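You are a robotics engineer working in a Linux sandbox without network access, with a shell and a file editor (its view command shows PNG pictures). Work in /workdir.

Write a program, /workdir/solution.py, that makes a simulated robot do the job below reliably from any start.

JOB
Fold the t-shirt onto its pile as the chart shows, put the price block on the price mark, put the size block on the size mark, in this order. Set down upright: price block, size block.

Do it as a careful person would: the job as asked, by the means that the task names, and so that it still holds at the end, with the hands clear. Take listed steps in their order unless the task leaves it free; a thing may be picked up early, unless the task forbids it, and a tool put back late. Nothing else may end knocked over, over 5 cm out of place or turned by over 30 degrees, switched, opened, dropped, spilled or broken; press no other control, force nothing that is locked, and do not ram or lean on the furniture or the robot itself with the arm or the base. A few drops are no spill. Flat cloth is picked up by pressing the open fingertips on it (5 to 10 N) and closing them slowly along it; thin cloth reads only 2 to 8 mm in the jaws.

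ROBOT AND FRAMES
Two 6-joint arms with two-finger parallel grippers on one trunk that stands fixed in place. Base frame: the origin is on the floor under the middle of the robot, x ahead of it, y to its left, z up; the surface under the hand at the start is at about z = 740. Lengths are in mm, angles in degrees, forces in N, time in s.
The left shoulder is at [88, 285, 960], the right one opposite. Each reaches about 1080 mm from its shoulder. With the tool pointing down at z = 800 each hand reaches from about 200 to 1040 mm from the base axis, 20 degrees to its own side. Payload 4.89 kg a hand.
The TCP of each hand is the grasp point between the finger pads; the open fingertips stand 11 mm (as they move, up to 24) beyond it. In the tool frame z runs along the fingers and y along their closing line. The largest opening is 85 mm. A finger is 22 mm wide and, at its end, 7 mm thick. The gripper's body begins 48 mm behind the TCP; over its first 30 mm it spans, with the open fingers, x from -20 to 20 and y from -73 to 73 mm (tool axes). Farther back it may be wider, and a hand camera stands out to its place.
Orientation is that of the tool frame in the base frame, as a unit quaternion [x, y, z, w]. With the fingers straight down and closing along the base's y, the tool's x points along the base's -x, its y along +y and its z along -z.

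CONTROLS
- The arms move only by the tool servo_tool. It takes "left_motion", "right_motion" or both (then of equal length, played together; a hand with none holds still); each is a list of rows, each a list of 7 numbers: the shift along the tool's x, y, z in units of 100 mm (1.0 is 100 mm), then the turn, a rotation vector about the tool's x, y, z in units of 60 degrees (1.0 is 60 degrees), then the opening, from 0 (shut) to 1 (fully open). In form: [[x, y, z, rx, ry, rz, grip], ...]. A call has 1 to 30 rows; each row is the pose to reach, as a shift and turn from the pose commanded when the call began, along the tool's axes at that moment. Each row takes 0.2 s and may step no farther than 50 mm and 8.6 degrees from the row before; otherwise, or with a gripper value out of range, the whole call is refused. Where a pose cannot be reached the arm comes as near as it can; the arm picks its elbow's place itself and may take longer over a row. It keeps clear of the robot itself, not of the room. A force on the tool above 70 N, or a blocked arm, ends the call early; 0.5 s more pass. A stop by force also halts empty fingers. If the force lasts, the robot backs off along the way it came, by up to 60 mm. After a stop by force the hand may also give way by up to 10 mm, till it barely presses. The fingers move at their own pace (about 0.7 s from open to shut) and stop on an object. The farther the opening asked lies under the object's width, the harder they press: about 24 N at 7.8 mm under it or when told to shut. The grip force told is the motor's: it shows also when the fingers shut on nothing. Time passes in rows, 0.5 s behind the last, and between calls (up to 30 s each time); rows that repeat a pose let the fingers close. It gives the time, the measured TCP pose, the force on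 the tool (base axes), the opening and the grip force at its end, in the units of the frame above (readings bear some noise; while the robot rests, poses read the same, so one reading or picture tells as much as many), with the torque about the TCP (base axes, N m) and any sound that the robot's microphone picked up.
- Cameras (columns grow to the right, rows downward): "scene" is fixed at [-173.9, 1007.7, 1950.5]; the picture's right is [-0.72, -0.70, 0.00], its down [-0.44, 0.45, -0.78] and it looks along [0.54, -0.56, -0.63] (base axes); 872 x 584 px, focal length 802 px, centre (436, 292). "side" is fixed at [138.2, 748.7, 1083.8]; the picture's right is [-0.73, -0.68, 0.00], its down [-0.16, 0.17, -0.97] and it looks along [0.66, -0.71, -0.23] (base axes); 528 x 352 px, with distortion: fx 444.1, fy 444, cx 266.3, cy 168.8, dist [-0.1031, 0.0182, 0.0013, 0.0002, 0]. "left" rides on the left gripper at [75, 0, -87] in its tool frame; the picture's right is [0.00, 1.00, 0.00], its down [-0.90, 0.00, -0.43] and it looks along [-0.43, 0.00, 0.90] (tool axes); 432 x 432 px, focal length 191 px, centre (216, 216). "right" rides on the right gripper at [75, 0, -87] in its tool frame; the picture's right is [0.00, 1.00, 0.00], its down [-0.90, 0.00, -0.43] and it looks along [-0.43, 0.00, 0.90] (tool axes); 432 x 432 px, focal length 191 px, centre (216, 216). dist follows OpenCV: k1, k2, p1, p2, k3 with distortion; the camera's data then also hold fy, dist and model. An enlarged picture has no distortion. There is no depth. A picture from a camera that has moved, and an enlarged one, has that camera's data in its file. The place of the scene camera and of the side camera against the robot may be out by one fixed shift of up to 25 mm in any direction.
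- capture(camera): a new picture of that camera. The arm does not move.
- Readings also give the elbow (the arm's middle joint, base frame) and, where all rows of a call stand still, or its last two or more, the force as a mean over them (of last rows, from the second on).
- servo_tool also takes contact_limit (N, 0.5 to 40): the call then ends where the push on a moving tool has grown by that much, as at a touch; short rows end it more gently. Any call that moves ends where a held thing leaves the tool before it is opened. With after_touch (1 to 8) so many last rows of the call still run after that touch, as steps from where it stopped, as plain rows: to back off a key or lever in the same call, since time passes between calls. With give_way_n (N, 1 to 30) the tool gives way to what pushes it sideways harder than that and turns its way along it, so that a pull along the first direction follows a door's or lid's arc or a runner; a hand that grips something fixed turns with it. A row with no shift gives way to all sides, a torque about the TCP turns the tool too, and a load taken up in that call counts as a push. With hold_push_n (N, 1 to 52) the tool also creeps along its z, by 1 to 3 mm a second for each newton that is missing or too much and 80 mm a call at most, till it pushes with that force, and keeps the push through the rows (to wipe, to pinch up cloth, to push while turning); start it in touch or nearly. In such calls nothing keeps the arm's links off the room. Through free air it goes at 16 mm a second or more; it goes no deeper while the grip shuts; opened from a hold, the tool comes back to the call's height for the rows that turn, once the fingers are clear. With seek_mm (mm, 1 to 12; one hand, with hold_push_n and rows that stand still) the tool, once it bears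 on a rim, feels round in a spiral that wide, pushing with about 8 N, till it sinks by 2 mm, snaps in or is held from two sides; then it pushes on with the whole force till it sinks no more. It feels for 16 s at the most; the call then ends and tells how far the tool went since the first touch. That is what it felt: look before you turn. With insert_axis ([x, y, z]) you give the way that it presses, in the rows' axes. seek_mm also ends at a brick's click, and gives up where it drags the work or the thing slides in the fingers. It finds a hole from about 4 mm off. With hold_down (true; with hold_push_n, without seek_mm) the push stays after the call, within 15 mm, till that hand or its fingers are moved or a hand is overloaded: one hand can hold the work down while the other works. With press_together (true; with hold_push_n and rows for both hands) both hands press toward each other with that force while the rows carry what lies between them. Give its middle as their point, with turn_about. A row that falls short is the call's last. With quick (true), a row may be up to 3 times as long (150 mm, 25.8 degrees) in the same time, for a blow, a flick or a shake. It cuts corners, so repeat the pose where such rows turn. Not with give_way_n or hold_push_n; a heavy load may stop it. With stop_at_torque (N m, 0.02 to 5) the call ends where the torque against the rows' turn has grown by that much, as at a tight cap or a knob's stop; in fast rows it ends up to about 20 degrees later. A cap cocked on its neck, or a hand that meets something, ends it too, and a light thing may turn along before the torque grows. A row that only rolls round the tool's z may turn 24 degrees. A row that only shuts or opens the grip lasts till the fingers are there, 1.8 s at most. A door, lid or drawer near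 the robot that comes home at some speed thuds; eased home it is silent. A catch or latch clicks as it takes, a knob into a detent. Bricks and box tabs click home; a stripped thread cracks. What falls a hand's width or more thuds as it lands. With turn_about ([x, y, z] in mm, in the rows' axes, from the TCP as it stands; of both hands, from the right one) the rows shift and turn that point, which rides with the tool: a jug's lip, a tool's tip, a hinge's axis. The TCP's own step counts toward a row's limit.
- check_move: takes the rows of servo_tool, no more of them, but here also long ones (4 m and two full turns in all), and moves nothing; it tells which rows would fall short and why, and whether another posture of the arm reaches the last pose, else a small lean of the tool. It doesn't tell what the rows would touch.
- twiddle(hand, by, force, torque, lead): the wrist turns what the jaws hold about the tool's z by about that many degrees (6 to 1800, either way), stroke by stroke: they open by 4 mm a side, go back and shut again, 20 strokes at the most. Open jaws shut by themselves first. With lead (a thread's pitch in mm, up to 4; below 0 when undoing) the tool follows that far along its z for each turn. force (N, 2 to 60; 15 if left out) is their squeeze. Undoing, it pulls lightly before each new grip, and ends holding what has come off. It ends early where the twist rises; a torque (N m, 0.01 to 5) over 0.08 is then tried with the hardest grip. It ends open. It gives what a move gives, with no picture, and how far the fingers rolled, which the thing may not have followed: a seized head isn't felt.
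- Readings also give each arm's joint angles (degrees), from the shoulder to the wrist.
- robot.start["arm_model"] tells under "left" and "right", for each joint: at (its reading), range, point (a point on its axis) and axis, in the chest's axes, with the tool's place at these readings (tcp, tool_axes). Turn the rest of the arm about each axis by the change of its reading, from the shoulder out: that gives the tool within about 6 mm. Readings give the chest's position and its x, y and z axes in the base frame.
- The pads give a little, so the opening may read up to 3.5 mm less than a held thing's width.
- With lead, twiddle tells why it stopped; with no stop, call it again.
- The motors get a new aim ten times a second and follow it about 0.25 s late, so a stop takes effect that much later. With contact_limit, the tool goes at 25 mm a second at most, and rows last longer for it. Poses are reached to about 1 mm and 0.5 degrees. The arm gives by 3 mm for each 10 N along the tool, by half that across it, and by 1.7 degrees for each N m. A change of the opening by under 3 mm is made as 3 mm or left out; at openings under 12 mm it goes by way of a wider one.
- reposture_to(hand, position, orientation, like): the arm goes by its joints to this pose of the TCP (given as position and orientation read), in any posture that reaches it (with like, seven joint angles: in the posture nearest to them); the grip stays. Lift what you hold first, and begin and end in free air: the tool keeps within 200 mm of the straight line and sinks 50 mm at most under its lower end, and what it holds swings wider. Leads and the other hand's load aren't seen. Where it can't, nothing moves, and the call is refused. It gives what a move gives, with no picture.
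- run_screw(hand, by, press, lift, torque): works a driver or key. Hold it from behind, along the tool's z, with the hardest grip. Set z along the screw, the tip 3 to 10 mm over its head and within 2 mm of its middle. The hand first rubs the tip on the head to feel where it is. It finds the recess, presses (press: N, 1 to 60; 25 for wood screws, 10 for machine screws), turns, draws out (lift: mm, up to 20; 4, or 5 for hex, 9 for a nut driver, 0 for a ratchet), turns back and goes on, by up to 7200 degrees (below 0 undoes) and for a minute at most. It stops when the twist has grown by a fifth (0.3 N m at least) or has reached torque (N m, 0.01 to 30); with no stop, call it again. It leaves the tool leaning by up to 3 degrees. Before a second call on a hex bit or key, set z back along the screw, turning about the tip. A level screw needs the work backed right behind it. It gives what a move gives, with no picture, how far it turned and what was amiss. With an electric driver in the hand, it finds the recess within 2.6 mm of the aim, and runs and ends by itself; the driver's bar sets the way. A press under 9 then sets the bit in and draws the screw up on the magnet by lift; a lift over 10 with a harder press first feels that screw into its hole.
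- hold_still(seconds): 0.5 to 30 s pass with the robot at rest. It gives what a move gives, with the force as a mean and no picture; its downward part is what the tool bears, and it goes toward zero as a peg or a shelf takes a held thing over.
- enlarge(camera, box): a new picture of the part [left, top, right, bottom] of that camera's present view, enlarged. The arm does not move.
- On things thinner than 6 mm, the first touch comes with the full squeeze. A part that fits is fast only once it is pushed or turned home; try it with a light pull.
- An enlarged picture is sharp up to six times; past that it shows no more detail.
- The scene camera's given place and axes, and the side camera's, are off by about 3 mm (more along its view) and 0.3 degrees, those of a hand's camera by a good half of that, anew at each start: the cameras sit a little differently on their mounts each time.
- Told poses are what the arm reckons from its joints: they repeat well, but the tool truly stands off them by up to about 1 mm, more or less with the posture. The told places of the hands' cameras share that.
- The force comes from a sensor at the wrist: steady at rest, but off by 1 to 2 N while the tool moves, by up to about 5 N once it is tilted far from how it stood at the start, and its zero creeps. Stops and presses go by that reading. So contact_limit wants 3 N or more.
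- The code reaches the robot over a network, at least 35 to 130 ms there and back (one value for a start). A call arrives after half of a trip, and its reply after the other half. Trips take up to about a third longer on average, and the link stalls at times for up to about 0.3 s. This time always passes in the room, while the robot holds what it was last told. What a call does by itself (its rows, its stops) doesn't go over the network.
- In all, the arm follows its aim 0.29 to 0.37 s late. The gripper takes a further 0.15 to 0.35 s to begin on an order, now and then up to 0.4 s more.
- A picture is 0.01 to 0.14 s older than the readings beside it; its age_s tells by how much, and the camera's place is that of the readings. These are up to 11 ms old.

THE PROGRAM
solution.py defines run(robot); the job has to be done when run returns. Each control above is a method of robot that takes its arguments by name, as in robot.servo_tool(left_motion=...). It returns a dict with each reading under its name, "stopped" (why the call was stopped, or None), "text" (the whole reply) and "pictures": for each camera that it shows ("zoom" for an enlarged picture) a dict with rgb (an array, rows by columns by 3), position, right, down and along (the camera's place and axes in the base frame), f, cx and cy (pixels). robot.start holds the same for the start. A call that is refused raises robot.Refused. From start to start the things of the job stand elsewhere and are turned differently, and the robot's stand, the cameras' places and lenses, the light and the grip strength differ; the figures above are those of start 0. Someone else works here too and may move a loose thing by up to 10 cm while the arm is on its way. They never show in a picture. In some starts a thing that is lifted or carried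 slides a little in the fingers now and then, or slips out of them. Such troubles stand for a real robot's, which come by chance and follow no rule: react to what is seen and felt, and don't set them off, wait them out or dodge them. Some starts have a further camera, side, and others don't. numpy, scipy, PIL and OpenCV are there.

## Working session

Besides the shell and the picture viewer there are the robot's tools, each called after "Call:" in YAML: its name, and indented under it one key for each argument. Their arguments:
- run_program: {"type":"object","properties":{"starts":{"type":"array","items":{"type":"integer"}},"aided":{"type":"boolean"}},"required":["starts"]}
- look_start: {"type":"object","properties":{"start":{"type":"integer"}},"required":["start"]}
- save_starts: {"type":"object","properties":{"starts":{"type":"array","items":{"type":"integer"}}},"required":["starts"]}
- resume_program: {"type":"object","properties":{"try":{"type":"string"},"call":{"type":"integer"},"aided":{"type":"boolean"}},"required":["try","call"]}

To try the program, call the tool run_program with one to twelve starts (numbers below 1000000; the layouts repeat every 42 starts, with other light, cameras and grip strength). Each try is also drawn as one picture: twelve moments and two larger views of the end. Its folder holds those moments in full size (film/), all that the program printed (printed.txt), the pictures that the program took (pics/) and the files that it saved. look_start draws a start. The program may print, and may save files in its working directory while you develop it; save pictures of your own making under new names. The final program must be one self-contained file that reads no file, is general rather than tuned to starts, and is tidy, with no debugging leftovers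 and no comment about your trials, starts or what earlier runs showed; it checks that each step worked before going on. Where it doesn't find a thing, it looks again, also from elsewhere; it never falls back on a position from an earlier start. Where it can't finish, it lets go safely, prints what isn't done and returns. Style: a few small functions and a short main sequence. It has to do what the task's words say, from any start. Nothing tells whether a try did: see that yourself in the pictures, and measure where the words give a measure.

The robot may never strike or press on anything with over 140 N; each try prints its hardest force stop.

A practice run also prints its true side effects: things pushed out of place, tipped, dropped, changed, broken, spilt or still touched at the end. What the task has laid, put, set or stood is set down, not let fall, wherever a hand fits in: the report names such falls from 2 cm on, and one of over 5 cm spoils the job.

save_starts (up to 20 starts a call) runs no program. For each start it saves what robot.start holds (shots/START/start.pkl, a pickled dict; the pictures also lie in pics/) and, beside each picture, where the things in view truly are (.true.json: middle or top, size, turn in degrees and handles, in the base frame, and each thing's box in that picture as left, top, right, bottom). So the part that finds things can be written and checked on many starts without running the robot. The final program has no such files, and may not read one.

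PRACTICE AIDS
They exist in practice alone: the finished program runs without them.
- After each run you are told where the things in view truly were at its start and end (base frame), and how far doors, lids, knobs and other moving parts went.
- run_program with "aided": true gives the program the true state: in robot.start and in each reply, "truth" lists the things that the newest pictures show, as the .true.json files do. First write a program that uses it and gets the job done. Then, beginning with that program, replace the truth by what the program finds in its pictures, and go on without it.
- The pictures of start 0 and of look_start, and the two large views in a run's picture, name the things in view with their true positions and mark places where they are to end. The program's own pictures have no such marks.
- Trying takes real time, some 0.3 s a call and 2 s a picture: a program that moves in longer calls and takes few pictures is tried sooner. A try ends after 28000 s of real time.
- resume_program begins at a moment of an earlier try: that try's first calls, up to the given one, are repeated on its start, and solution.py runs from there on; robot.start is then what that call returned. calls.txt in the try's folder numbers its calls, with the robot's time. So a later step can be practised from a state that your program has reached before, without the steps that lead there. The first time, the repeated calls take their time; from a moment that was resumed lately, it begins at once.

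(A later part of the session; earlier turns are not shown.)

```bash
cd /workdir && ls runs/017_start3 runs/017_start3/pics runs/017_start3/film; cat runs/017_start3/log.txt | cut -c1-230; cat dev/sheet.py dev/scan.py dev/x2.py dev/x4.py
```

```text
runs/017_start3:
calls.txt
film
film.png
log.txt
pics
printed.txt
solution.py

runs/017_start3/film:
00_0s.png
01_12s.png
02_29s.png
03_42s.png
04_58s.png
05_72s.png
06_92s.png
07_103s.png
08_125s.png
09_145s.png
10_172s.png
11_192s.png

runs/017_start3/pics:
000_left.json
000_left.png
000_right.json
000_right.png
000_scene.json
000_scene.png
000_side.json
000_side.png
003_left.json
003_left.png
007_right.json
007_right.png
008_zoom.json
008_zoom.png
018_right.json
018_right.png
019_zoom.json
019_zoom.png
031_right.json
031_right.png
032_zoom.json
032_zoom.png
041_right.json
041_right.png
042_zoom.json
042_zoom.png
055_right.json
055_right.png
056_zoom.json
056_zoom.png
065_right.json
065_right.png
066_zoom.json
066_zoom.png
074_right.json
074_right.png
081_left.json
081_left.png
085_right.json
085_right.png
086_zoom.json
086_zoom.png
100_left.json
100_left.png
101_zoom.json
101_zoom.png
103_zoom.json
103_zoom.png
105_zoom.json
105_zoom.png
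107_left.json
107_left.png
110_left.json
110_left.png
119_left.json
119_left.png
122_left.json
122_left.png
124_left.json
124_left.png
126_left.json
126_left.png
135_left.json
135_left.png
137_left.json
137_left.png
[1] make_way<look t=2 | r [ 600 -520 1000] e[0.1 0.1 0.3] F[ 0.  -0.3 -0.3] w85.1 
[2] make_way<look t=4 | l [ 759  150 1090] e[-0.7  0.2 -0.1] F[-0.1  0.1 -0.1] w85.1 
   truth 748.0 [[608, -434, 742], [600, -101, 742], [944, -7, 743], [956, -512, 743]] [1038.0, -257.0, 742.0]
[3] capture left
  > find_mark F(649,189,0.0)
  > find_mark F(650,94,0.0)
  > find_pile F(827,128,4.0)
  > table_edge 588
[4] make_way<look t=6 | l [ 560  171 1000] e[-0.2  0.7  0.2] F[-0.6  0.   0.1] w85.1 
[5] make_way<look t=8 | r [ 828 -299 1070] e[0.2 1.1 0.1] F[-0.2 -0.1 -0.5] w85.1 
   truth 748.0 [[608, -434, 742], [600, -101, 742], [944, -7, 743], [956, -512, 743]] [1038.0, -257.0, 742.0]
[6] capture right
  > find_shirt (F(606,-265,1.3) ..)
[7] enlarge right
  > crease_line [164.6 255.9]
[8] approach<slide t=12 | l [ 652 -230  769] e[ 0.1  0.3 -0.1] F[-1.3  1.1  0.5] w0.0 | r [ 922 -408  769] e[ 0.3  0.5 -0.2] F[-1.4 -0.2 -0.4] w0.0 
[9] press<slide t=14 | l [ 654 -232  768] e[ 1.8 -1.5 -1.3] F[-1.2  2.   5.3] w0.0 | r [ 924 -408  768] e[ 2.3  0.3 -1.4] F[-2.4 -0.2  7. ] w0.0 
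[10] slide<fold_left_side t=16 | l [ 641 -368  768] e[0.6 0.1 0.2] F[-0.3  2.5  4.5] w0.0 | r [ 905 -550  768] e[0.  0.4 0. ] F[-0.5  2.1  7.6] w0.0 
[11] slide<fold_left_side t=17 | l [ 640 -368  824] e[ 0.4 -0.2 -3.3] F[-1.3  0.3 -1. ] w0.0 | r [ 905 -550  823] e[-0.3  0.2 -5. ] F[-1.3 -0.4 -0.8] w0.0 
[12] make_way<look t=20 | l [560 170 999] e[-0.3 -0.4 -0.6] F[-0.2  0.5  0.9] w85.1 
[13] make_way<look t=22 | r [ 801 -402 1071] e[ 0.2 -1.9  1.1] F[-0.2  0.2  0.3] w85.1 
   truth 747.0 [[592, -568, 742], [589, -238, 742], [935, -148, 742], [938, -652, 742]] [1024.0, -400.0, 742.0]
[14] capture right
  > find_shirt (F(592,-399,0.4) ..)
[15] enlarge right
  > crease_line [161.9 254.6]
[16] approach<pinch t=26 | l [ 596 -238  768] e[ 0.2 -0.4  0.7] F[-1.7  1.5  0.9] w38.5 | r [ 929 -146  770] e[-1.5  1.7  1.1] F[-1.3 -0.7 -0.4] w38.1 
[17] press<pinch t=27 | l [ 600 -239  765] e[ 4.  -0.9 -2. ] F[-3.3  2.6  5.7] w38.5 | r [ 932 -146  766] e[ 3.  -0.5 -3.6] F[-5.4  0.7  6.9] w38.5 
[18] pinch<fold_side t=29 | l [ 602 -257  766] e[2.3 0.5 1.3] F[-2.4  2.6  8.9] w1.9 | r [ 928 -164  767] e[0.2 1.  1.3] F[-1.3  1.8  7.2] w1.5 
[19] pinch<fold_side t=30 | l [ 602 -257  770] e[ 0.2 -0.2 -4.9] F[-1.1  2.1 -0.3] w1.9 | r [ 928 -165  772] e[-0.1 -1.2 -4.9] F[-1.5  0.  -1.2] w1.1 
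[20] fold_side<fold_left_side t=34 | l [ 596 -336  777] e[-0.2 -0.1  0.5] F[-1.5  1.2  0.2] w1.9 | r [ 927 -409  779] e[-0.7 -0.4  0.7] F[-0.6 -0.7 -0.5] w1.1 
[21] release<fold_side t=37 | l [ 595 -366  836] e[-0.5 -0.1 -0.1] F[-2.1  0.5 -0.3] w24.1 | r [ 934 -437  839] e[-0.5  0.1  0.3] F[-1.6  0.1 -0.7] w24.1 
[22] make_way<look t=40 | l [558 170 999] e[-1.8  0.1 -0.6] F[ 0.6 -0.2  0.7] w85.1 
[23] make_way<look t=42 | r [ 799 -400 1070] e[-2.3  0.4 -0.2] F[-0.2  0.3 -0.5] w85.1 
   truth 761.0 [[591, -562, 742], [594, -351, 761], [927, -412, 753], [940, -640, 742]] [1020.0, -384.0, 742.0]
[24] capture right
  > find_shirt (F(589,-393,1.6) ..)
[25] enlarge right
  > crease_line [ 99.6 104.3]
[26] approach<slide t=45 | l [ 614 -320  769] e[-0.3  1.1  0.4] F[-1.1  0.2  5. ] w0.0 | r [ 924 -535  770] e[-0.9 -0.3  0.5] F[-1.4 -0.6 -0.5] w0.0 
[27] press<slide t=47 | l [ 615 -321  769] e[0.5 0.2 0.4] F[-1.7  1.5  7. ] w0.0 | r [ 926 -535  768] e[ 1.4 -0.4 -1.3] F[-2.8 -0.1  7.6] w0.0 
[28] slide<fold_right_side t=52 | l [ 843 -140  770] e[ 0.2 -1.5  0.1] F[-2.9  0.2  6.4] w0.0 | r [ 718 -488  768] e[1.  0.3 0.3] F[ 0.  -1.4  6.4] w0.0 
[29] slide<fold_right_side t=53 | l [ 844 -139  825] e[ 1.3 -1.  -4. ] F[-1.3  0.7  0.1] w0.0 | r [ 717 -487  825] e[-0.4  0.9 -3.1] F[-1.3 -0.1 -0.8] w0.0 
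[30] make_way<look t=56 | l [ 561  170 1000] e[ 0.7 -0.1 -0.3] F[-1.3  0.6  0.7] w85.1 
[31] make_way<look t=58 | r [ 820 -341 1069] e[-0.2  1.4 -1.4] F[-0.4 -0.1  0.3] w85.1 
   truth 768.0 [[607, -176, 742], [815, -149, 759], [832, -457, 753], [626, -537, 742]] [883.0, -541.0, 742.0]
[32] capture right
  > find_shirt (F(764,-128,-72.7) ..)
[33] enlarge right
  > crease_line [105.7 104.7]
[34] approach<pinch t=61 | l [ 616 -197  769] e[-0.3 -0.2  0.8] F[-0.7 -0.2 -0.7] w38.1 | r [ 637 -528  766] e[ 1.2  0.7 -0.2] F[ 0.4  0.3 -0.1] w38.1 
[35] press<pinch t=63 | l [ 617 -199  767] e[ 0.6 -2.3 -1.9] F[-1.6  3.6  7. ] w38.5 | r [ 637 -527  764] e[ 1.3  1.1 -2.1] F[-1.   0.8  7. ] w38.1 
[36] pinch<fold_side t=64 | l [ 635 -194  768] e[ 0.3 -0.6  1.1] F[-3.  -0.4  9.3] w1.9 | r [ 649 -513  766] e[ 0.1 -0.9  1.9] F[-1.6 -1.6  8.1] w3.0 
[37] pinch<fold_side t=66 | l [ 635 -194  773] e[ 0.   0.1 -4. ] F[-1.3  0.6 -0.7] w1.9 | r [ 648 -512  771] e[-0.4  1.  -4.3] F[ 0.   0.2 -0.5] w3.0 
[38] fold_side<fold_right_side t=70 | l [ 733 -160  779] e[0.1 0.6 0.2] F[-0.5 -0.1 -0.2] w1.9 | r [ 890 -438  777] e[ 1.  -0.   0.9] F[-0.3  0.1  0.3] w3.0 
[39] release<fold_side t=72 | l [ 762 -151  838] e[-0.1  0.5 -0. ] F[-0.9  0.1  0.1] w24.1 | r [ 918 -447  837] e[ 0.3 -0.4  0.8] F[ 0.1 -0.1 -0.5] w24.1 
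[40] make_way<look t=75 | l [559 170 999] e[-1.3  0.3 -0.6] F[-1.5  0.   0.6] w84.7 
[41] make_way<look t=78 | r [ 820 -339 1071] e[ 0.2 -1.3  1.4] F[-0.7  0.  -0.6] w85.1 
   truth 770.0 [[733, -146, 756], [806, -149, 761], [825, -461, 752], [914, -438, 762]] [878.0, -545.0, 742.0]
[42] capture right
  > find_band (F(768,-135,-72.6) 432.5 181.5)
[43] enlarge right
[44] approach<slide t=82 | l [ 726 -187  771] e[-0.2  0.6  1.5] F[-1.2  1.2  2.2] w0.0 | r [ 846 -531  768] e[0.7 0.9 0.6] F[-0.5  0.1  2.5] w0.0 
[45] press<slide t=83 | l [ 727 -188  770] e[ 1.4 -0.9 -1. ] F[-1.7  2.5  7.4] w0.0 | r [ 846 -531  768] e[0.6 0.7 0.3] F[-1.9  0.9  8. ] w0.0 
[46] slide<fold_hem t=86 | l [ 638 -110  770] e[ 0.2 -0.9  0.1] F[0.1 0.3 7.1] w0.0 | r [ 650 -469  768] e[ 1.8  0.6 -0.1] F[ 1.8 -0.6  8.8] w0.0 
[47] slide<fold_hem t=87 | l [ 637 -109  826] e[-0.4 -0.3 -3.5] F[-1.7  0.5  1.3] w0.0 | r [ 649 -468  824] e[ 0.4  1.5 -3.9] F[-0.6  0.4 -0.2] w0.0 
[48] make_way<look t=90 | l [ 560  169 1001] e[-0.5 -0.7  0.9] F[-0.5  0.2  0.7] w85.1 
[49] make_way<look t=92 | r [ 682 -291 1071] e[-0.5 -0.9  0.8] F[-0.4  0.4 -0.4] w85.1 
   truth 769.0 [[656, -72, 756], [729, -95, 760], [651, -401, 752], [742, -407, 762]] [672.0, -495.0, 742.0]
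[50] capture right
  > find_band (F(697,-71,-90.4) 433.8 182.3)
[51] enlarge right
[52] approach<pinch t=95 | l [623 -76 769] e[ 0.4 -0.   0.8] F[-1.4  1.   0.3] w38.1 | r [769 -78 769] e[ 1.3 -0.5  1.7] F[-0.8  0.   0. ] w38.5 
[53] press<pinch t=96 | l [626 -77 767] e[ 3.1 -0.5 -1.6] F[-2.   1.7  3.8] w38.1 | r [770 -78 765] e[ 0.9 -0.2 -3.3] F[-1.7  0.1  7.1] w38.9 
[54] pinch<fold_hem t=98 | l [626 -95 768] e[0.5 1.  1.7] F[-1.1  3.2  9.8] w3.0 | r [769 -96 768] e[-0.1  0.9  2.7] F[-0.3  2.1  6.1] w3.7 
[55] pinch<fold_hem t=99 | l [626 -96 773] e[-0.2 -0.9 -4.1] F[-1.8  1.2 -0.4] w3.0 | r [769 -97 772] e[-0.8 -1.  -5.1] F[-0.5  0.3 -0.7] w3.7 
[56] carry<fold_hem t=102 | l [622 -56 996] e[ 0.  -0.8  0.3] F[-1.3  1.   0.4] w3.0 | r [768 -56 995] e[0.5 0.5 0.2] F[-0.4  0.1 -0.7] w3.7 
[57] carry<fold_hem t=103 | l [ 622 -140  936] e[ 0.1 -0.7  0.1] F[-2.2  1.8  0.4] w3.0 | r [ 767 -140  935] e[0.4 0.3 0.4] F[-0.3  0.1 -0.5] w3.7 
   truth 933.0 [[653, -137, 921], [731, -150, 923], [659, -234, 752], [752, -237, 762]] [682.0, -329.0, 742.0]
[58] capture right
  > collar_end 270.5
[59] carry<fold_hem t=106 | l [ 620 -286  787] e[ 0.2 -0.1 -0.3] F[-1.3  1.5  0.5] w3.0 | r [ 766 -287  787] e[0.4 0.2 1.5] F[-1.6  0.1  0.4] w3.7 
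[60] release<fold_hem t=108 | l [ 620 -316  849] e[-0.5  0.1 -1.4] F[-2.3  1.1 -0.1] w24.1 | r [ 766 -318  849] e[ 0.6 -0.  -0. ] F[-1.4 -0.2  0.1] w23.7 
[61] make_way<look t=111 | r [ 601 -519 1001] e[0.6 1.  0.9] F[-0.5  0.4 -0.5] w85.1 
[62] make_way<look t=114 | l [ 802  150 1070] e[-0.6  0.1  0.3] F[ 0.3 -0.5  0.1] w85.1 
   truth 784.0 [[650, -334, 754], [730, -325, 747], [659, -235, 750], [753, -240, 756]] [682.0, -328.0, 742.0]
[63] capture left
  > find_pile F(829,127,4.1)
[64] make_way<look t=116 | l [560 170 999] e[-0.1  0.  -0.6] F[-0.5 -0.3  0.7] w85.1 
[65] make_way<look t=118 | r [ 687 -224 1070] e[ 1.3  1.3 -0.4] F[-0.1  0.2  0. ] w85.1 
   truth 784.0 [[650, -334, 754], [730, -325, 747], [659, -235, 750], [753, -240, 756]] [682.0, -328.0, 742.0]
[66] capture right
  > find_band (F(707,-119,-93.5) 220.5 181.1)
[67] enlarge right
[68] make_way<turn_onto_pile t=121 | r [ 600 -521  999] e[-0.3 -0.6 -0.7] F[-0.2  0.3 -0.2] w85.1 
[69] approach<pinch t=124 | l [ 707 -126  767] e[ 0.7 -0.5  1.6] F[-0.9  0.   3.5] w48.1 
[70] press<pinch t=125 | l [ 708 -127  765] e[ 0.4 -1.  -1.2] F[-2.4 -0.1  7.5] w48.5 
[71] pinch<turn_onto_pile t=128 | l [ 706 -150  769] e[-0.1  0.8  3.6] F[ 1.2 -0.4  6.9] w4.4 
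[72] pinch<turn_onto_pile t=129 | l [ 706 -150  773] e[ 0.1  0.2 -4.6] F[-0.2  0.3  0.3] w4.4 
[73] turn_onto_pile<g t=132 | l [ 700 -143 1076] e[-1.5 -0.8  0. ] F[ 0.2 -0.7 -0.1] w4.4 
[74] turn_onto_pile<g t=136 | l [ 935  134 1047] e[ 0.1 -0.7 -0.7] F[-1.2  0.8 -0.4] w4.4 
[75] turn_onto_pile<g t=140 | l [713 118 826] e[ 0.2 -1.3 -0.1] F[-0.4  1.2  0.3] w4.4 
[76] turn_onto_pile<g t=142 | l [631 113 922] e[-0.  -0.5 -0.4] F[-2.1  1.2  0.1] w24.4 
[77] make_way<look t=145 | l [ 805  157 1100] e[-0.  -0.7 -0.4] F[-1.3 -0.1 -0.1] w84.7 
   truth 852.0 [[907, 176, 814], [898, 92, 816], [843, 176, 838], [850, 94, 818]] [927.0, 129.0, 831.0]
[78] capture left
[79] enlarge left
  > find_band (F(722,122,3.6) 217.2 169.0)
  pile fold end F(718,119,4.1)
[80] g<fold_shirt t=148 | l [765 274 957] e[ 1.  -0.9 -0. ] F[-0.8 -0.6  0.5] w84.7 
[81] enlarge left
[82] g<fold_shirt t=150 | l [669 127 957] e[ 0.4 -0.5 -0.1] F[-1.6  1.6  0.1] w84.7 
[83] enlarge left
[84] make_way<look t=152 | l [ 780  289 1039] e[ 0.9 -0.2 -1.4] F[-0.1 -0.4  0.9] w84.7 
   truth 852.0 [[907, 176, 814], [898, 92, 816], [843, 176, 838], [850, 94, 818]] [927.0, 129.0, 831.0]
[85] capture left
  > find_block F(796,312,150.3)
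[86] make_way<look t=154 | l [836 311 940] e[-0.2 -0.4  0.5] F[-0.4  0.2  0.4] w84.7 
   truth 852.0 [[907, 176, 814], [898, 92, 816], [843, 176, 838], [850, 94, 818]] [927.0, 129.0, 831.0]
[87] capture left
  > find_block F(795,311,150.3)
  > find_block None
  > plan_grasp ((180 10) F(649,189,-270.0))
[88] approach<set_block t=156 | l [792 314 778] e[-0.   0.3  0.2] F[-0.3  0.6  0.9] w50.7 
[89] set_block<run t=158 | l [792 314 777] e[-0.1  0.4 -0.3] F[-0.4  0.6  0.5] w28.1 
[90] set_block<run t=162 | l [649 194 786] e[-0.2  0.6  0.3] F[-0.6  0.  -0.2] w28.1 
[91] set_block<run t=164 | l [649 194 778] e[0.1 0.6 6.1] F[ 0.  -0.9  0.4] w28.1 stopped in row 7 (left hand): the force on the tool changed by as much as was asked; the commanded pose now lies on the row's line, as far along as 
[92] set_block<run t=166 | l [649 194 778] e[0. 0. 0.] F[ 0.  -0.8 -0.1] w38.9 
[93] set_block<run t=167 | l [648 194 897] e[-1.1  0.1 -0.3] F[-1.   0.4 -0.6] w38.9 
[94] make_way<look t=170 | l [ 639  188 1040] e[-0.4 -0.7 -0.2] F[-0.8 -0.3  0.3] w85.1 
   truth 852.0 [[907, 176, 814], [898, 92, 816], [843, 176, 838], [850, 94, 818]] [927.0, 129.0, 831.0]
[95] capture left
  > find_block F(651,190,90.0)
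[96] make_way<look t=172 | l [691 190 940] e[-0.5 -0.1 -0.3] F[-0.3 -0.1  0.3] w85.1 
   truth 852.0 [[907, 176, 814], [898, 92, 816], [843, 176, 838], [850, 94, 818]] [927.0, 129.0, 831.0]
[97] capture left
  > find_block F(652,190,90.0)
[98] make_way<look t=173 | l [ 779  289 1039] e[ 0.  -0.2 -1. ] F[-0.7 -0.8 -0.1] w85.1 
   truth 852.0 [[907, 176, 814], [898, 92, 816], [843, 176, 838], [850, 94, 818]] [927.0, 129.0, 831.0]
[99] capture left
  > find_block F(658,364,27.3)
[100] make_way<look t=175 | l [697 363 940] e[-0.8 -0.8 -0.4] F[-0.9 -0.2 -0.2] w85.1 
   truth 852.0 [[907, 176, 814], [898, 92, 816], [843, 176, 838], [850, 94, 818]] [927.0, 129.0, 831.0]
[101] capture left
  > find_block F(658,362,26.6)
  > find_block F(652,190,90.0)
  > plan_grasp ((0 10) F(650,94,90.0))
[102] approach<set_block t=178 | l [654 359 778] e[-0.5 -0.4  0.5] F[-0.7  0.5  0.7] w50.0 
[103] set_block<run t=179 | l [654 359 778] e[-0.6 -0.4  0.3] F[-0.6  0.1  1. ] w28.1 
[104] set_block<run t=183 | l [649  90 785] e[-0.6 -0.1 -0.6] F[-1.   0.1  0.2] w28.1 
[105] set_block<run t=185 | l [650  90 778] e[-0.5  0.   6.6] F[-0.3 -0.8  1.8] w28.1 stopped in row 6 (left hand): the force on the tool changed by as much as was asked; the commanded pose now lies on the row's line, as far along
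[106] set_block<run t=186 | l [649  90 778] e[-0.1  0.   0. ] F[-0.2 -0.4  0.8] w38.9 
[107] set_block<run t=187 | l [650  90 898] e[0.2 0.1 0. ] F[-0.3 -0.1  0.2] w38.9 
[108] make_way<look t=190 | l [ 641   94 1040] e[0.8 0.1 0. ] F[-1.   0.2  1. ] w85.1 
   truth 852.0 [[907, 176, 814], [898, 92, 816], [843, 176, 838], [850, 94, 818]] [927.0, 129.0, 831.0]
[109] capture left
  > find_block F(652,93,90.0)
[110] make_way<look t=192 | l [692  92 940] e[ 0.2 -0.2 -0.4] F[ 0.  -0.4 -0.2] w85.1 
   truth 852.0 [[907, 176, 814], [898, 92, 816], [843, 176, 838], [850, 94, 818]] [927.0, 129.0, 831.0]
[111] capture left
  > find_block F(652,93,90.0)
wall 438
import sys,glob,cv2,numpy as np,os
d=sys.argv[1]; pat=sys.argv[2] if len(sys.argv)>2 else 'zoom'
fs=[f for dd in sorted(glob.glob(d)) for f in sorted(glob.glob(f'{dd}/pics/*.png')) if not os.path.basename(f).startswith('000') and (pat=='all' or pat in os.path.basename(f))]
if len(sys.argv)>3: fs=eval('fs'+sys.argv[3])
W,H=(530,400)
cols=3 if len(fs)>4 else 2
if len(fs)>9: cols=4; W,H=440,340
if len(fs)>16: cols=6; W,H=300,300
ims=[]
for f in fs:
    im=cv2.imread(f); k=min(W/im.shape[1],H/im.shape[0]); im=cv2.resize(im,None,fx=k,fy=k,interpolation=cv2.INTER_AREA)
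    im=(255*(im/255.)**0.8).astype(np.uint8)
    c=np.zeros((H,W,3),np.uint8); c[:im.shape[0],:im.shape[1]]=im[:H,:W]
    cv2.putText(c,f.split('/')[-3][4:]+' '+os.path.basename(f)[:-4],(4,16),0,.55,(0,255,255),2); ims.append(c)
while len(ims)%cols: ims.append(ims[0]*0)
cv2.imwrite('/workdir/dev/sheet.png',np.vstack([np.hstack(ims[i:i+cols]) for i in range(0,len(ims),cols)]))
import sys,glob,pickle,cv2,numpy as np,os
from rect import project
from scipy import ndimage
def sweep(f):
    d=pickle.load(open(f,'rb')); a=np.radians(d['yaw']); u=np.array([np.cos(a),np.sin(a),0]); v=np.array([-u[1],u[0],0]); ha,hs=d['half']; k=1.25
    A,S=np.meshgrid(np.arange(ha,-ha,-1/k),np.arange(hs,-hs,-1/k),indexing='ij'); X0=d['origin']+A[...,None]*u+S[...,None]*v
    zs=np.arange(-4,64,1.5); G=[]
    for p in d['pics']:
        g=np.log(p['rgb'].astype(np.float32)[...,:2].sum(2)+10); g=cv2.GaussianBlur(g,(0,0),.7)-cv2.GaussianBlur(g,(0,0),3.5); G.append(g/np.sqrt(cv2.GaussianBlur(g*g,(0,0),5)+1e-5))
    C=[];maps=[]
    for z in zs:
        M=[(project(p,X0+[0,0,d['z0']+z])-.5).astype(np.float32) for p in d['pics']]; maps.append(M[1])
        W=[cv2.remap(g,m[...,0],m[...,1],cv2.INTER_LINEAR) for g,m in zip(G,M)]
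        C.append(-cv2.GaussianBlur(W[0]*W[1]+W[1]*W[2]+W[0]*W[2],(0,0),3))
    C=np.array(C); T=np.zeros_like(C)
    for ax in(1,2):
        for rev in(1,-1):
            V=np.moveaxis(C,ax,0)[::rev]; O=np.moveaxis(T,ax,0)[::rev]; L=V[0].copy()
            for i in range(len(V)):
                m=L.min(0); L=V[i]+np.minimum(np.minimum(L,ndimage.minimum_filter1d(L,3,axis=0)+.8),m+10)-m; O[i]+=L
    I=ndimage.median_filter(T.argmin(0),7); Z=zs[I]; m=np.take_along_axis(np.array(maps),I[None,...,None],0)[0]
    im=cv2.remap(np.ascontiguousarray(d['pics'][1]['rgb']),m[...,0],m[...,1],cv2.INTER_LINEAR); r,g,b=np.moveaxis(im.astype(float),2,0)
    o=ndimage.binary_opening(ndimage.binary_fill_holes(ndimage.binary_closing((r-b)>.27*(r+b),iterations=4)),iterations=3)
    if d['z0']: o&=Z>1
    col=cv2.applyColorMap(np.clip(Z/50*255,0,255).astype(np.uint8),cv2.COLORMAP_TURBO); col[~o]=40
    e=ndimage.binary_erosion(o,iterations=5); q=np.percentile(Z[e],[5,25,50,75,95,99.5]).round() if e.any() else 0
    im=(255*(im[...,::-1]/255.)**.75).astype(np.uint8)
    col=(col*.85+.15*im).astype(np.uint8)
    if ha<150:
        for x in(im,col): cv2.rectangle(x,(int((hs-91)*k),int((ha-112)*k)),(int((hs+91)*k),int((ha+112)*k)),(255,255,255),1)
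    out=np.hstack([im,col]); name=f.split('/')[-2][:3]+'/'+f.split('start')[-1][:-4].replace('/scan','')
    cv2.putText(out,name,(3,12),0,.45,(0,255,255),1); cv2.putText(out,str(q),(im.shape[1]+3,12),0,.45,(255,255,255),1); print(name,'z pct 5,25,50,75,95,99.5:',q)
    return out
if __name__=='__main__':
    fs=[f for a in sys.argv[1:] for f in sorted(glob.glob(a))]; ims=[sweep(f) for f in fs]
    rows=[]; 
    for h in sorted({i.shape[0] for i in ims},reverse=True):
        g=[i for i in ims if i.shape[0]==h]
        for j in range(0,len(g),3): r=np.hstack(g[j:j+3]); rows.append(r)
    W=max(r.shape[1] for r in rows); cv2.imwrite('/workdir/dev/t.png',np.vstack([np.pad(r,((0,0),(0,W-r.shape[1]),(0,0))) for r in rows]))
def run(robot):
    global LEFT_HEM,LEFT_SLEEVE,RIGHT_HEM,RIGHT_SLEEVE,TURN_SPOTS
    n=_no(robot); arms=Arms(_Robot(robot))
    a,b,c,d,e={3:(97,101,97,105,(30,68)),12:(94,104,100,108,(30,10)),4:(97,101,97,105,(45,10)),6:(99,98,94,102,(30,50))}[n]
    LEFT_HEM=LEFT_HEM._replace(crease=a);LEFT_SLEEVE=LEFT_SLEEVE._replace(crease=b);RIGHT_HEM=RIGHT_HEM._replace(crease=c);RIGHT_SLEEVE=RIGHT_SLEEVE._replace(crease=d); TURN_SPOTS['left']=e+(35,)
    edge, marks, pile = survey(arms)
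    clear_y = pile.to_base(FOLDED)[:, 1].min() - 5
    shirt, outline = fold_left_side(arms, edge, clear_y)
    shirt = fold_right_side(arms, shirt, outline, edge, clear_y)
    _band(arms,shirt,440,6); log('wall',round(_time.time()-_T0))
def _fz(arms,hands,k=42):
    for h in hands: _zoom(arms,h,k,245)
_pinch=pinch
def pinch(arms,grips,opening):
    try: _pinch(arms,grips,opening)
    except Mishap as e: log('MISS',e)
    _fz(arms,grips)
_release=release
def release(arms,ends):
    _fz(arms,ends,60); _release(arms,ends)
def run(robot):
    global HOLD
    arms=Arms(_Robot(robot)); HOLD=PARAM
    shirt,outline=see_shirt(arms,Frame((590,-400)),SHIRT)
    fold_side(arms,shirt,outline,1,{'left':LEFT_HEM._replace(depth=28),'right':LEFT_SLEEVE._replace(depth=30)})
    shirt,outline=see_shirt(arms,Frame((590,-400)),SHIRT[SHIRT[:,1]<60]); crease_line(shirt,outline,1)
    for P in(shirt(340,20),shirt(30,50)): arms.look('right',P,170); _zoom(arms,'right',70,160)
```

View /workdir/start0/pics/000_scene.png

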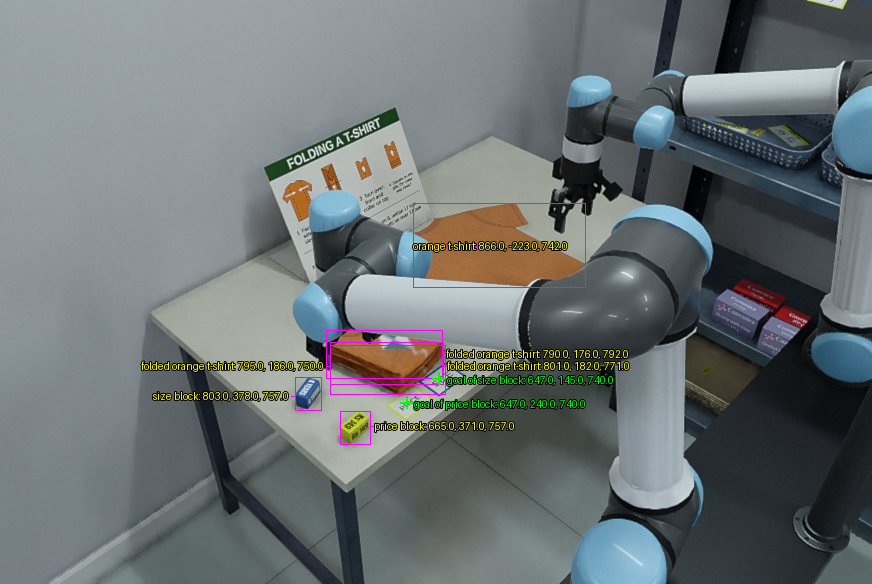

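```bash
cd /workdir && python3 dev/sheet.py 'runs/017_start*' zoom
```

```text
(no output)
```

View /workdir/dev/sheet.png

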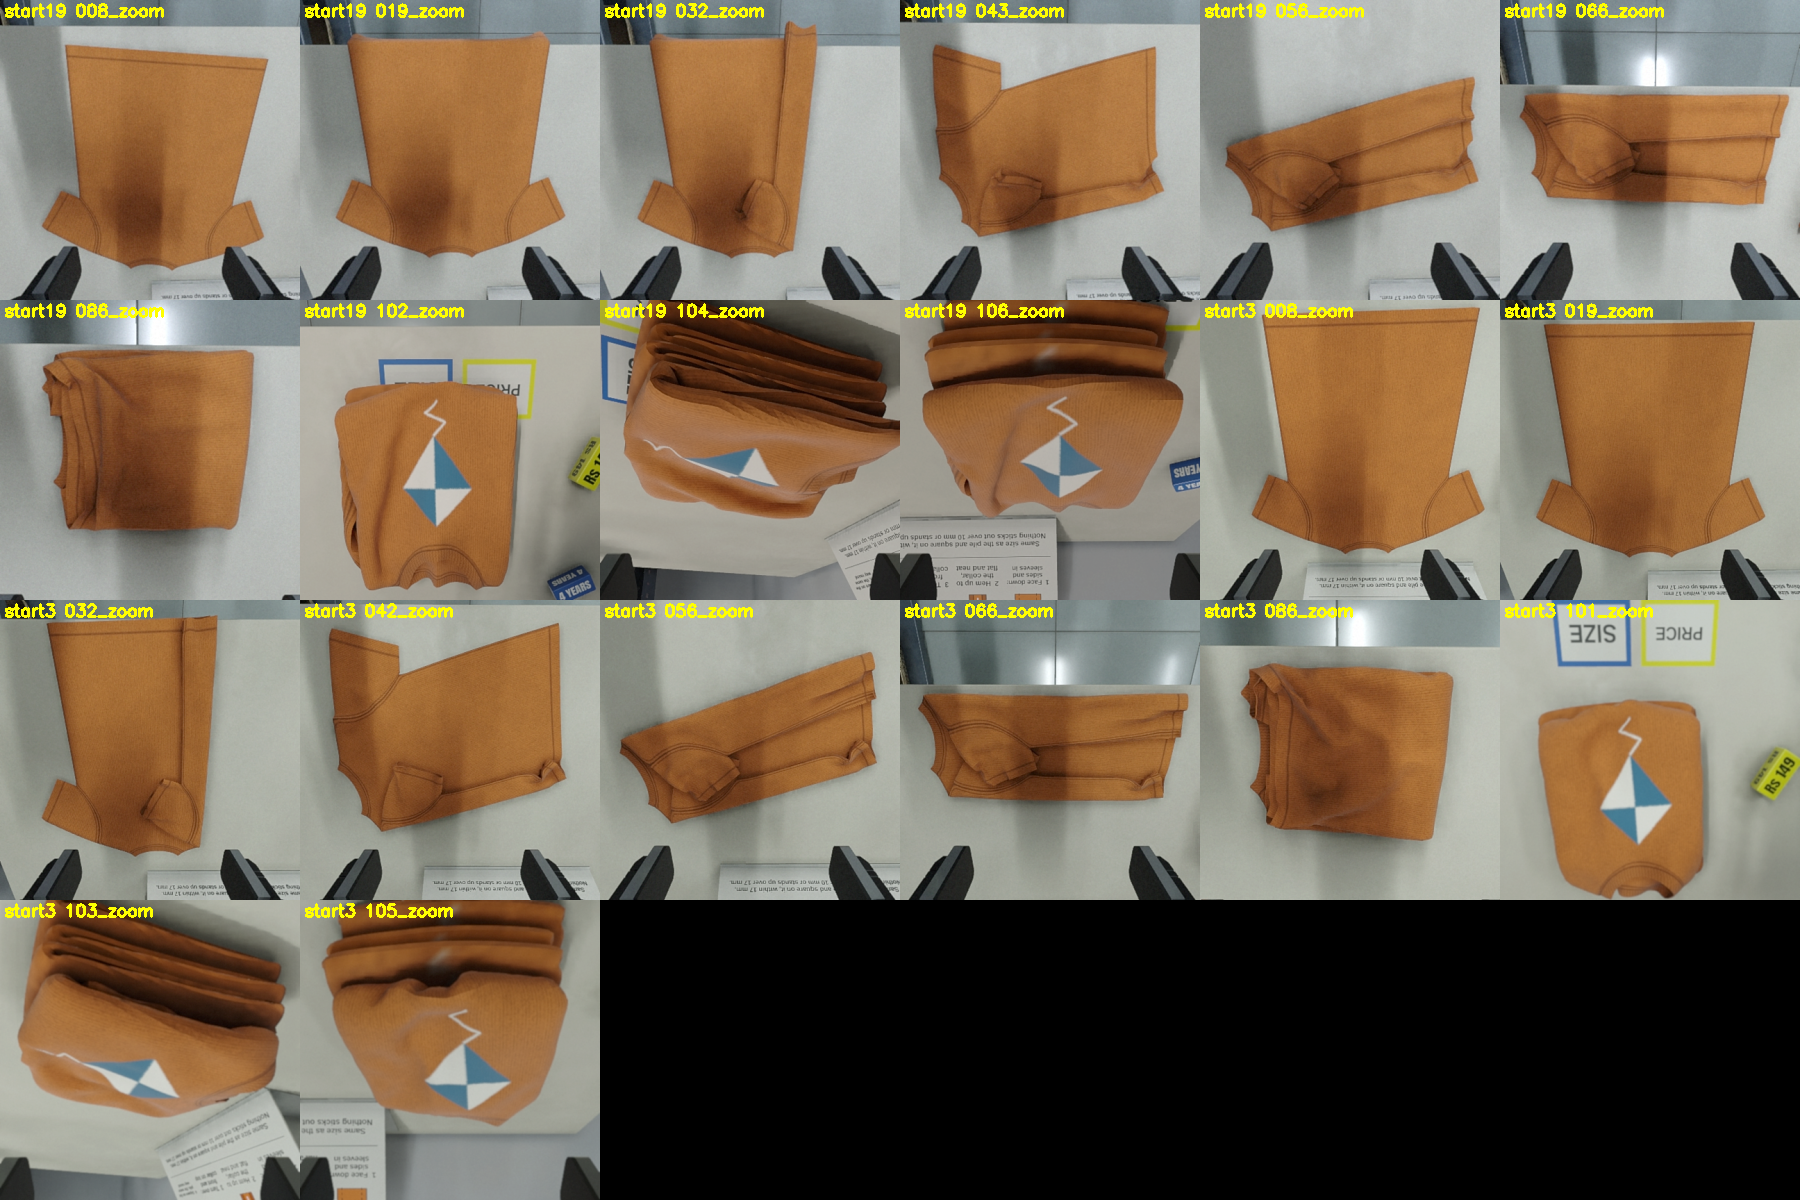

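```bash
cd /workdir && tail -32 runs/017_start19/log.txt | cut -c1-150 | grep -v truth; ls runs/017_start19/pics | tail -20; python3 dev/sheet.py 'runs/017_start19' left '[-7:-1]'
```

```text
[105] capture left
  > find_block F(945,308,119.1)
  > find_block F(679,194,90.0)
  > plan_grasp ((270 10) F(678,97,-270.0))
[106] approach<set_block t=189 | l [941 308 773] e[-0.4  1.3 -0.6] F[-0.7  0.4  0. ] w76.4 
[107] set_block<run t=192 | l [941 308 774] e[-0.4  1.3 -0.3] F[-0.7  0.5  0.1] w55.2 
[108] set_block<run t=197 | l [675  97 782] e[0.3 0.3 0.5] F[-0.4  0.4 -0.5] w54.7 
[109] set_block<run t=198 | l [675  97 775] e[0.3 0.2 7.4] F[-0.7  0.3  0.7] w54.7 stopped in row 6 (left hand): the force on the tool changed by as m
[110] set_block<run t=200 | l [675  97 775] e[0.1 0.  0. ] F[-0.9  0.5  0.1] w65.9 
[111] set_block<run t=201 | l [674  97 895] e[-1.1  0.1 -0.1] F[-0.7  0.5 -0.5] w65.9 
[112] make_way<look t=203 | l [ 667   98 1040] e[-1.3  0.9  0.2] F[-1.3  0.7 -0.1] w85.3 
[113] capture left
  > find_block None
[114] make_way<look t=204 | l [ 619  167 1070] e[ 1.1 -0.4  0.3] F[-1.1  0.4  0.4] w85.3 
[115] capture left
  > find_block None
[116] make_way<look t=206 | l [ 718   26 1070] e[-0.2 -0.7  0.1] F[-1.  -0.1  0.2] w85.3 
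[117] capture left
  > find_block None
[118] make_way<look t=207 | l [ 608  -33 1100] e[ 0.4 -0.3 -0.5] F[-0.3  0.4 -0.1] w85.3 
[119] capture left
  > find_block None
[120] make_way<look t=209 | l [ 669  247 1100] e[0.9 0.2 0.2] F[-0.5  0.3 -0.1] w85.3 
[121] capture left
  > find_block None
[122] let_go<run t=211 | l [ 669  247 1160] e[ 1.  -0.4  0.2] F[-1.4  0.5 -0.2] w85.3 | r [ 599 -517 1060] e[0.  0.7 0.7] F[-0.6  0.4  0.4] w85.3 
wall 462
122_left.json
122_left.png
125_left.json
125_left.png
127_left.json
127_left.png
129_left.json
129_left.png
131_left.json
131_left.png
141_left.json
141_left.png
143_left.json
143_left.png
145_left.json
145_left.png
147_left.json
147_left.png
149_left.json
149_left.png
```

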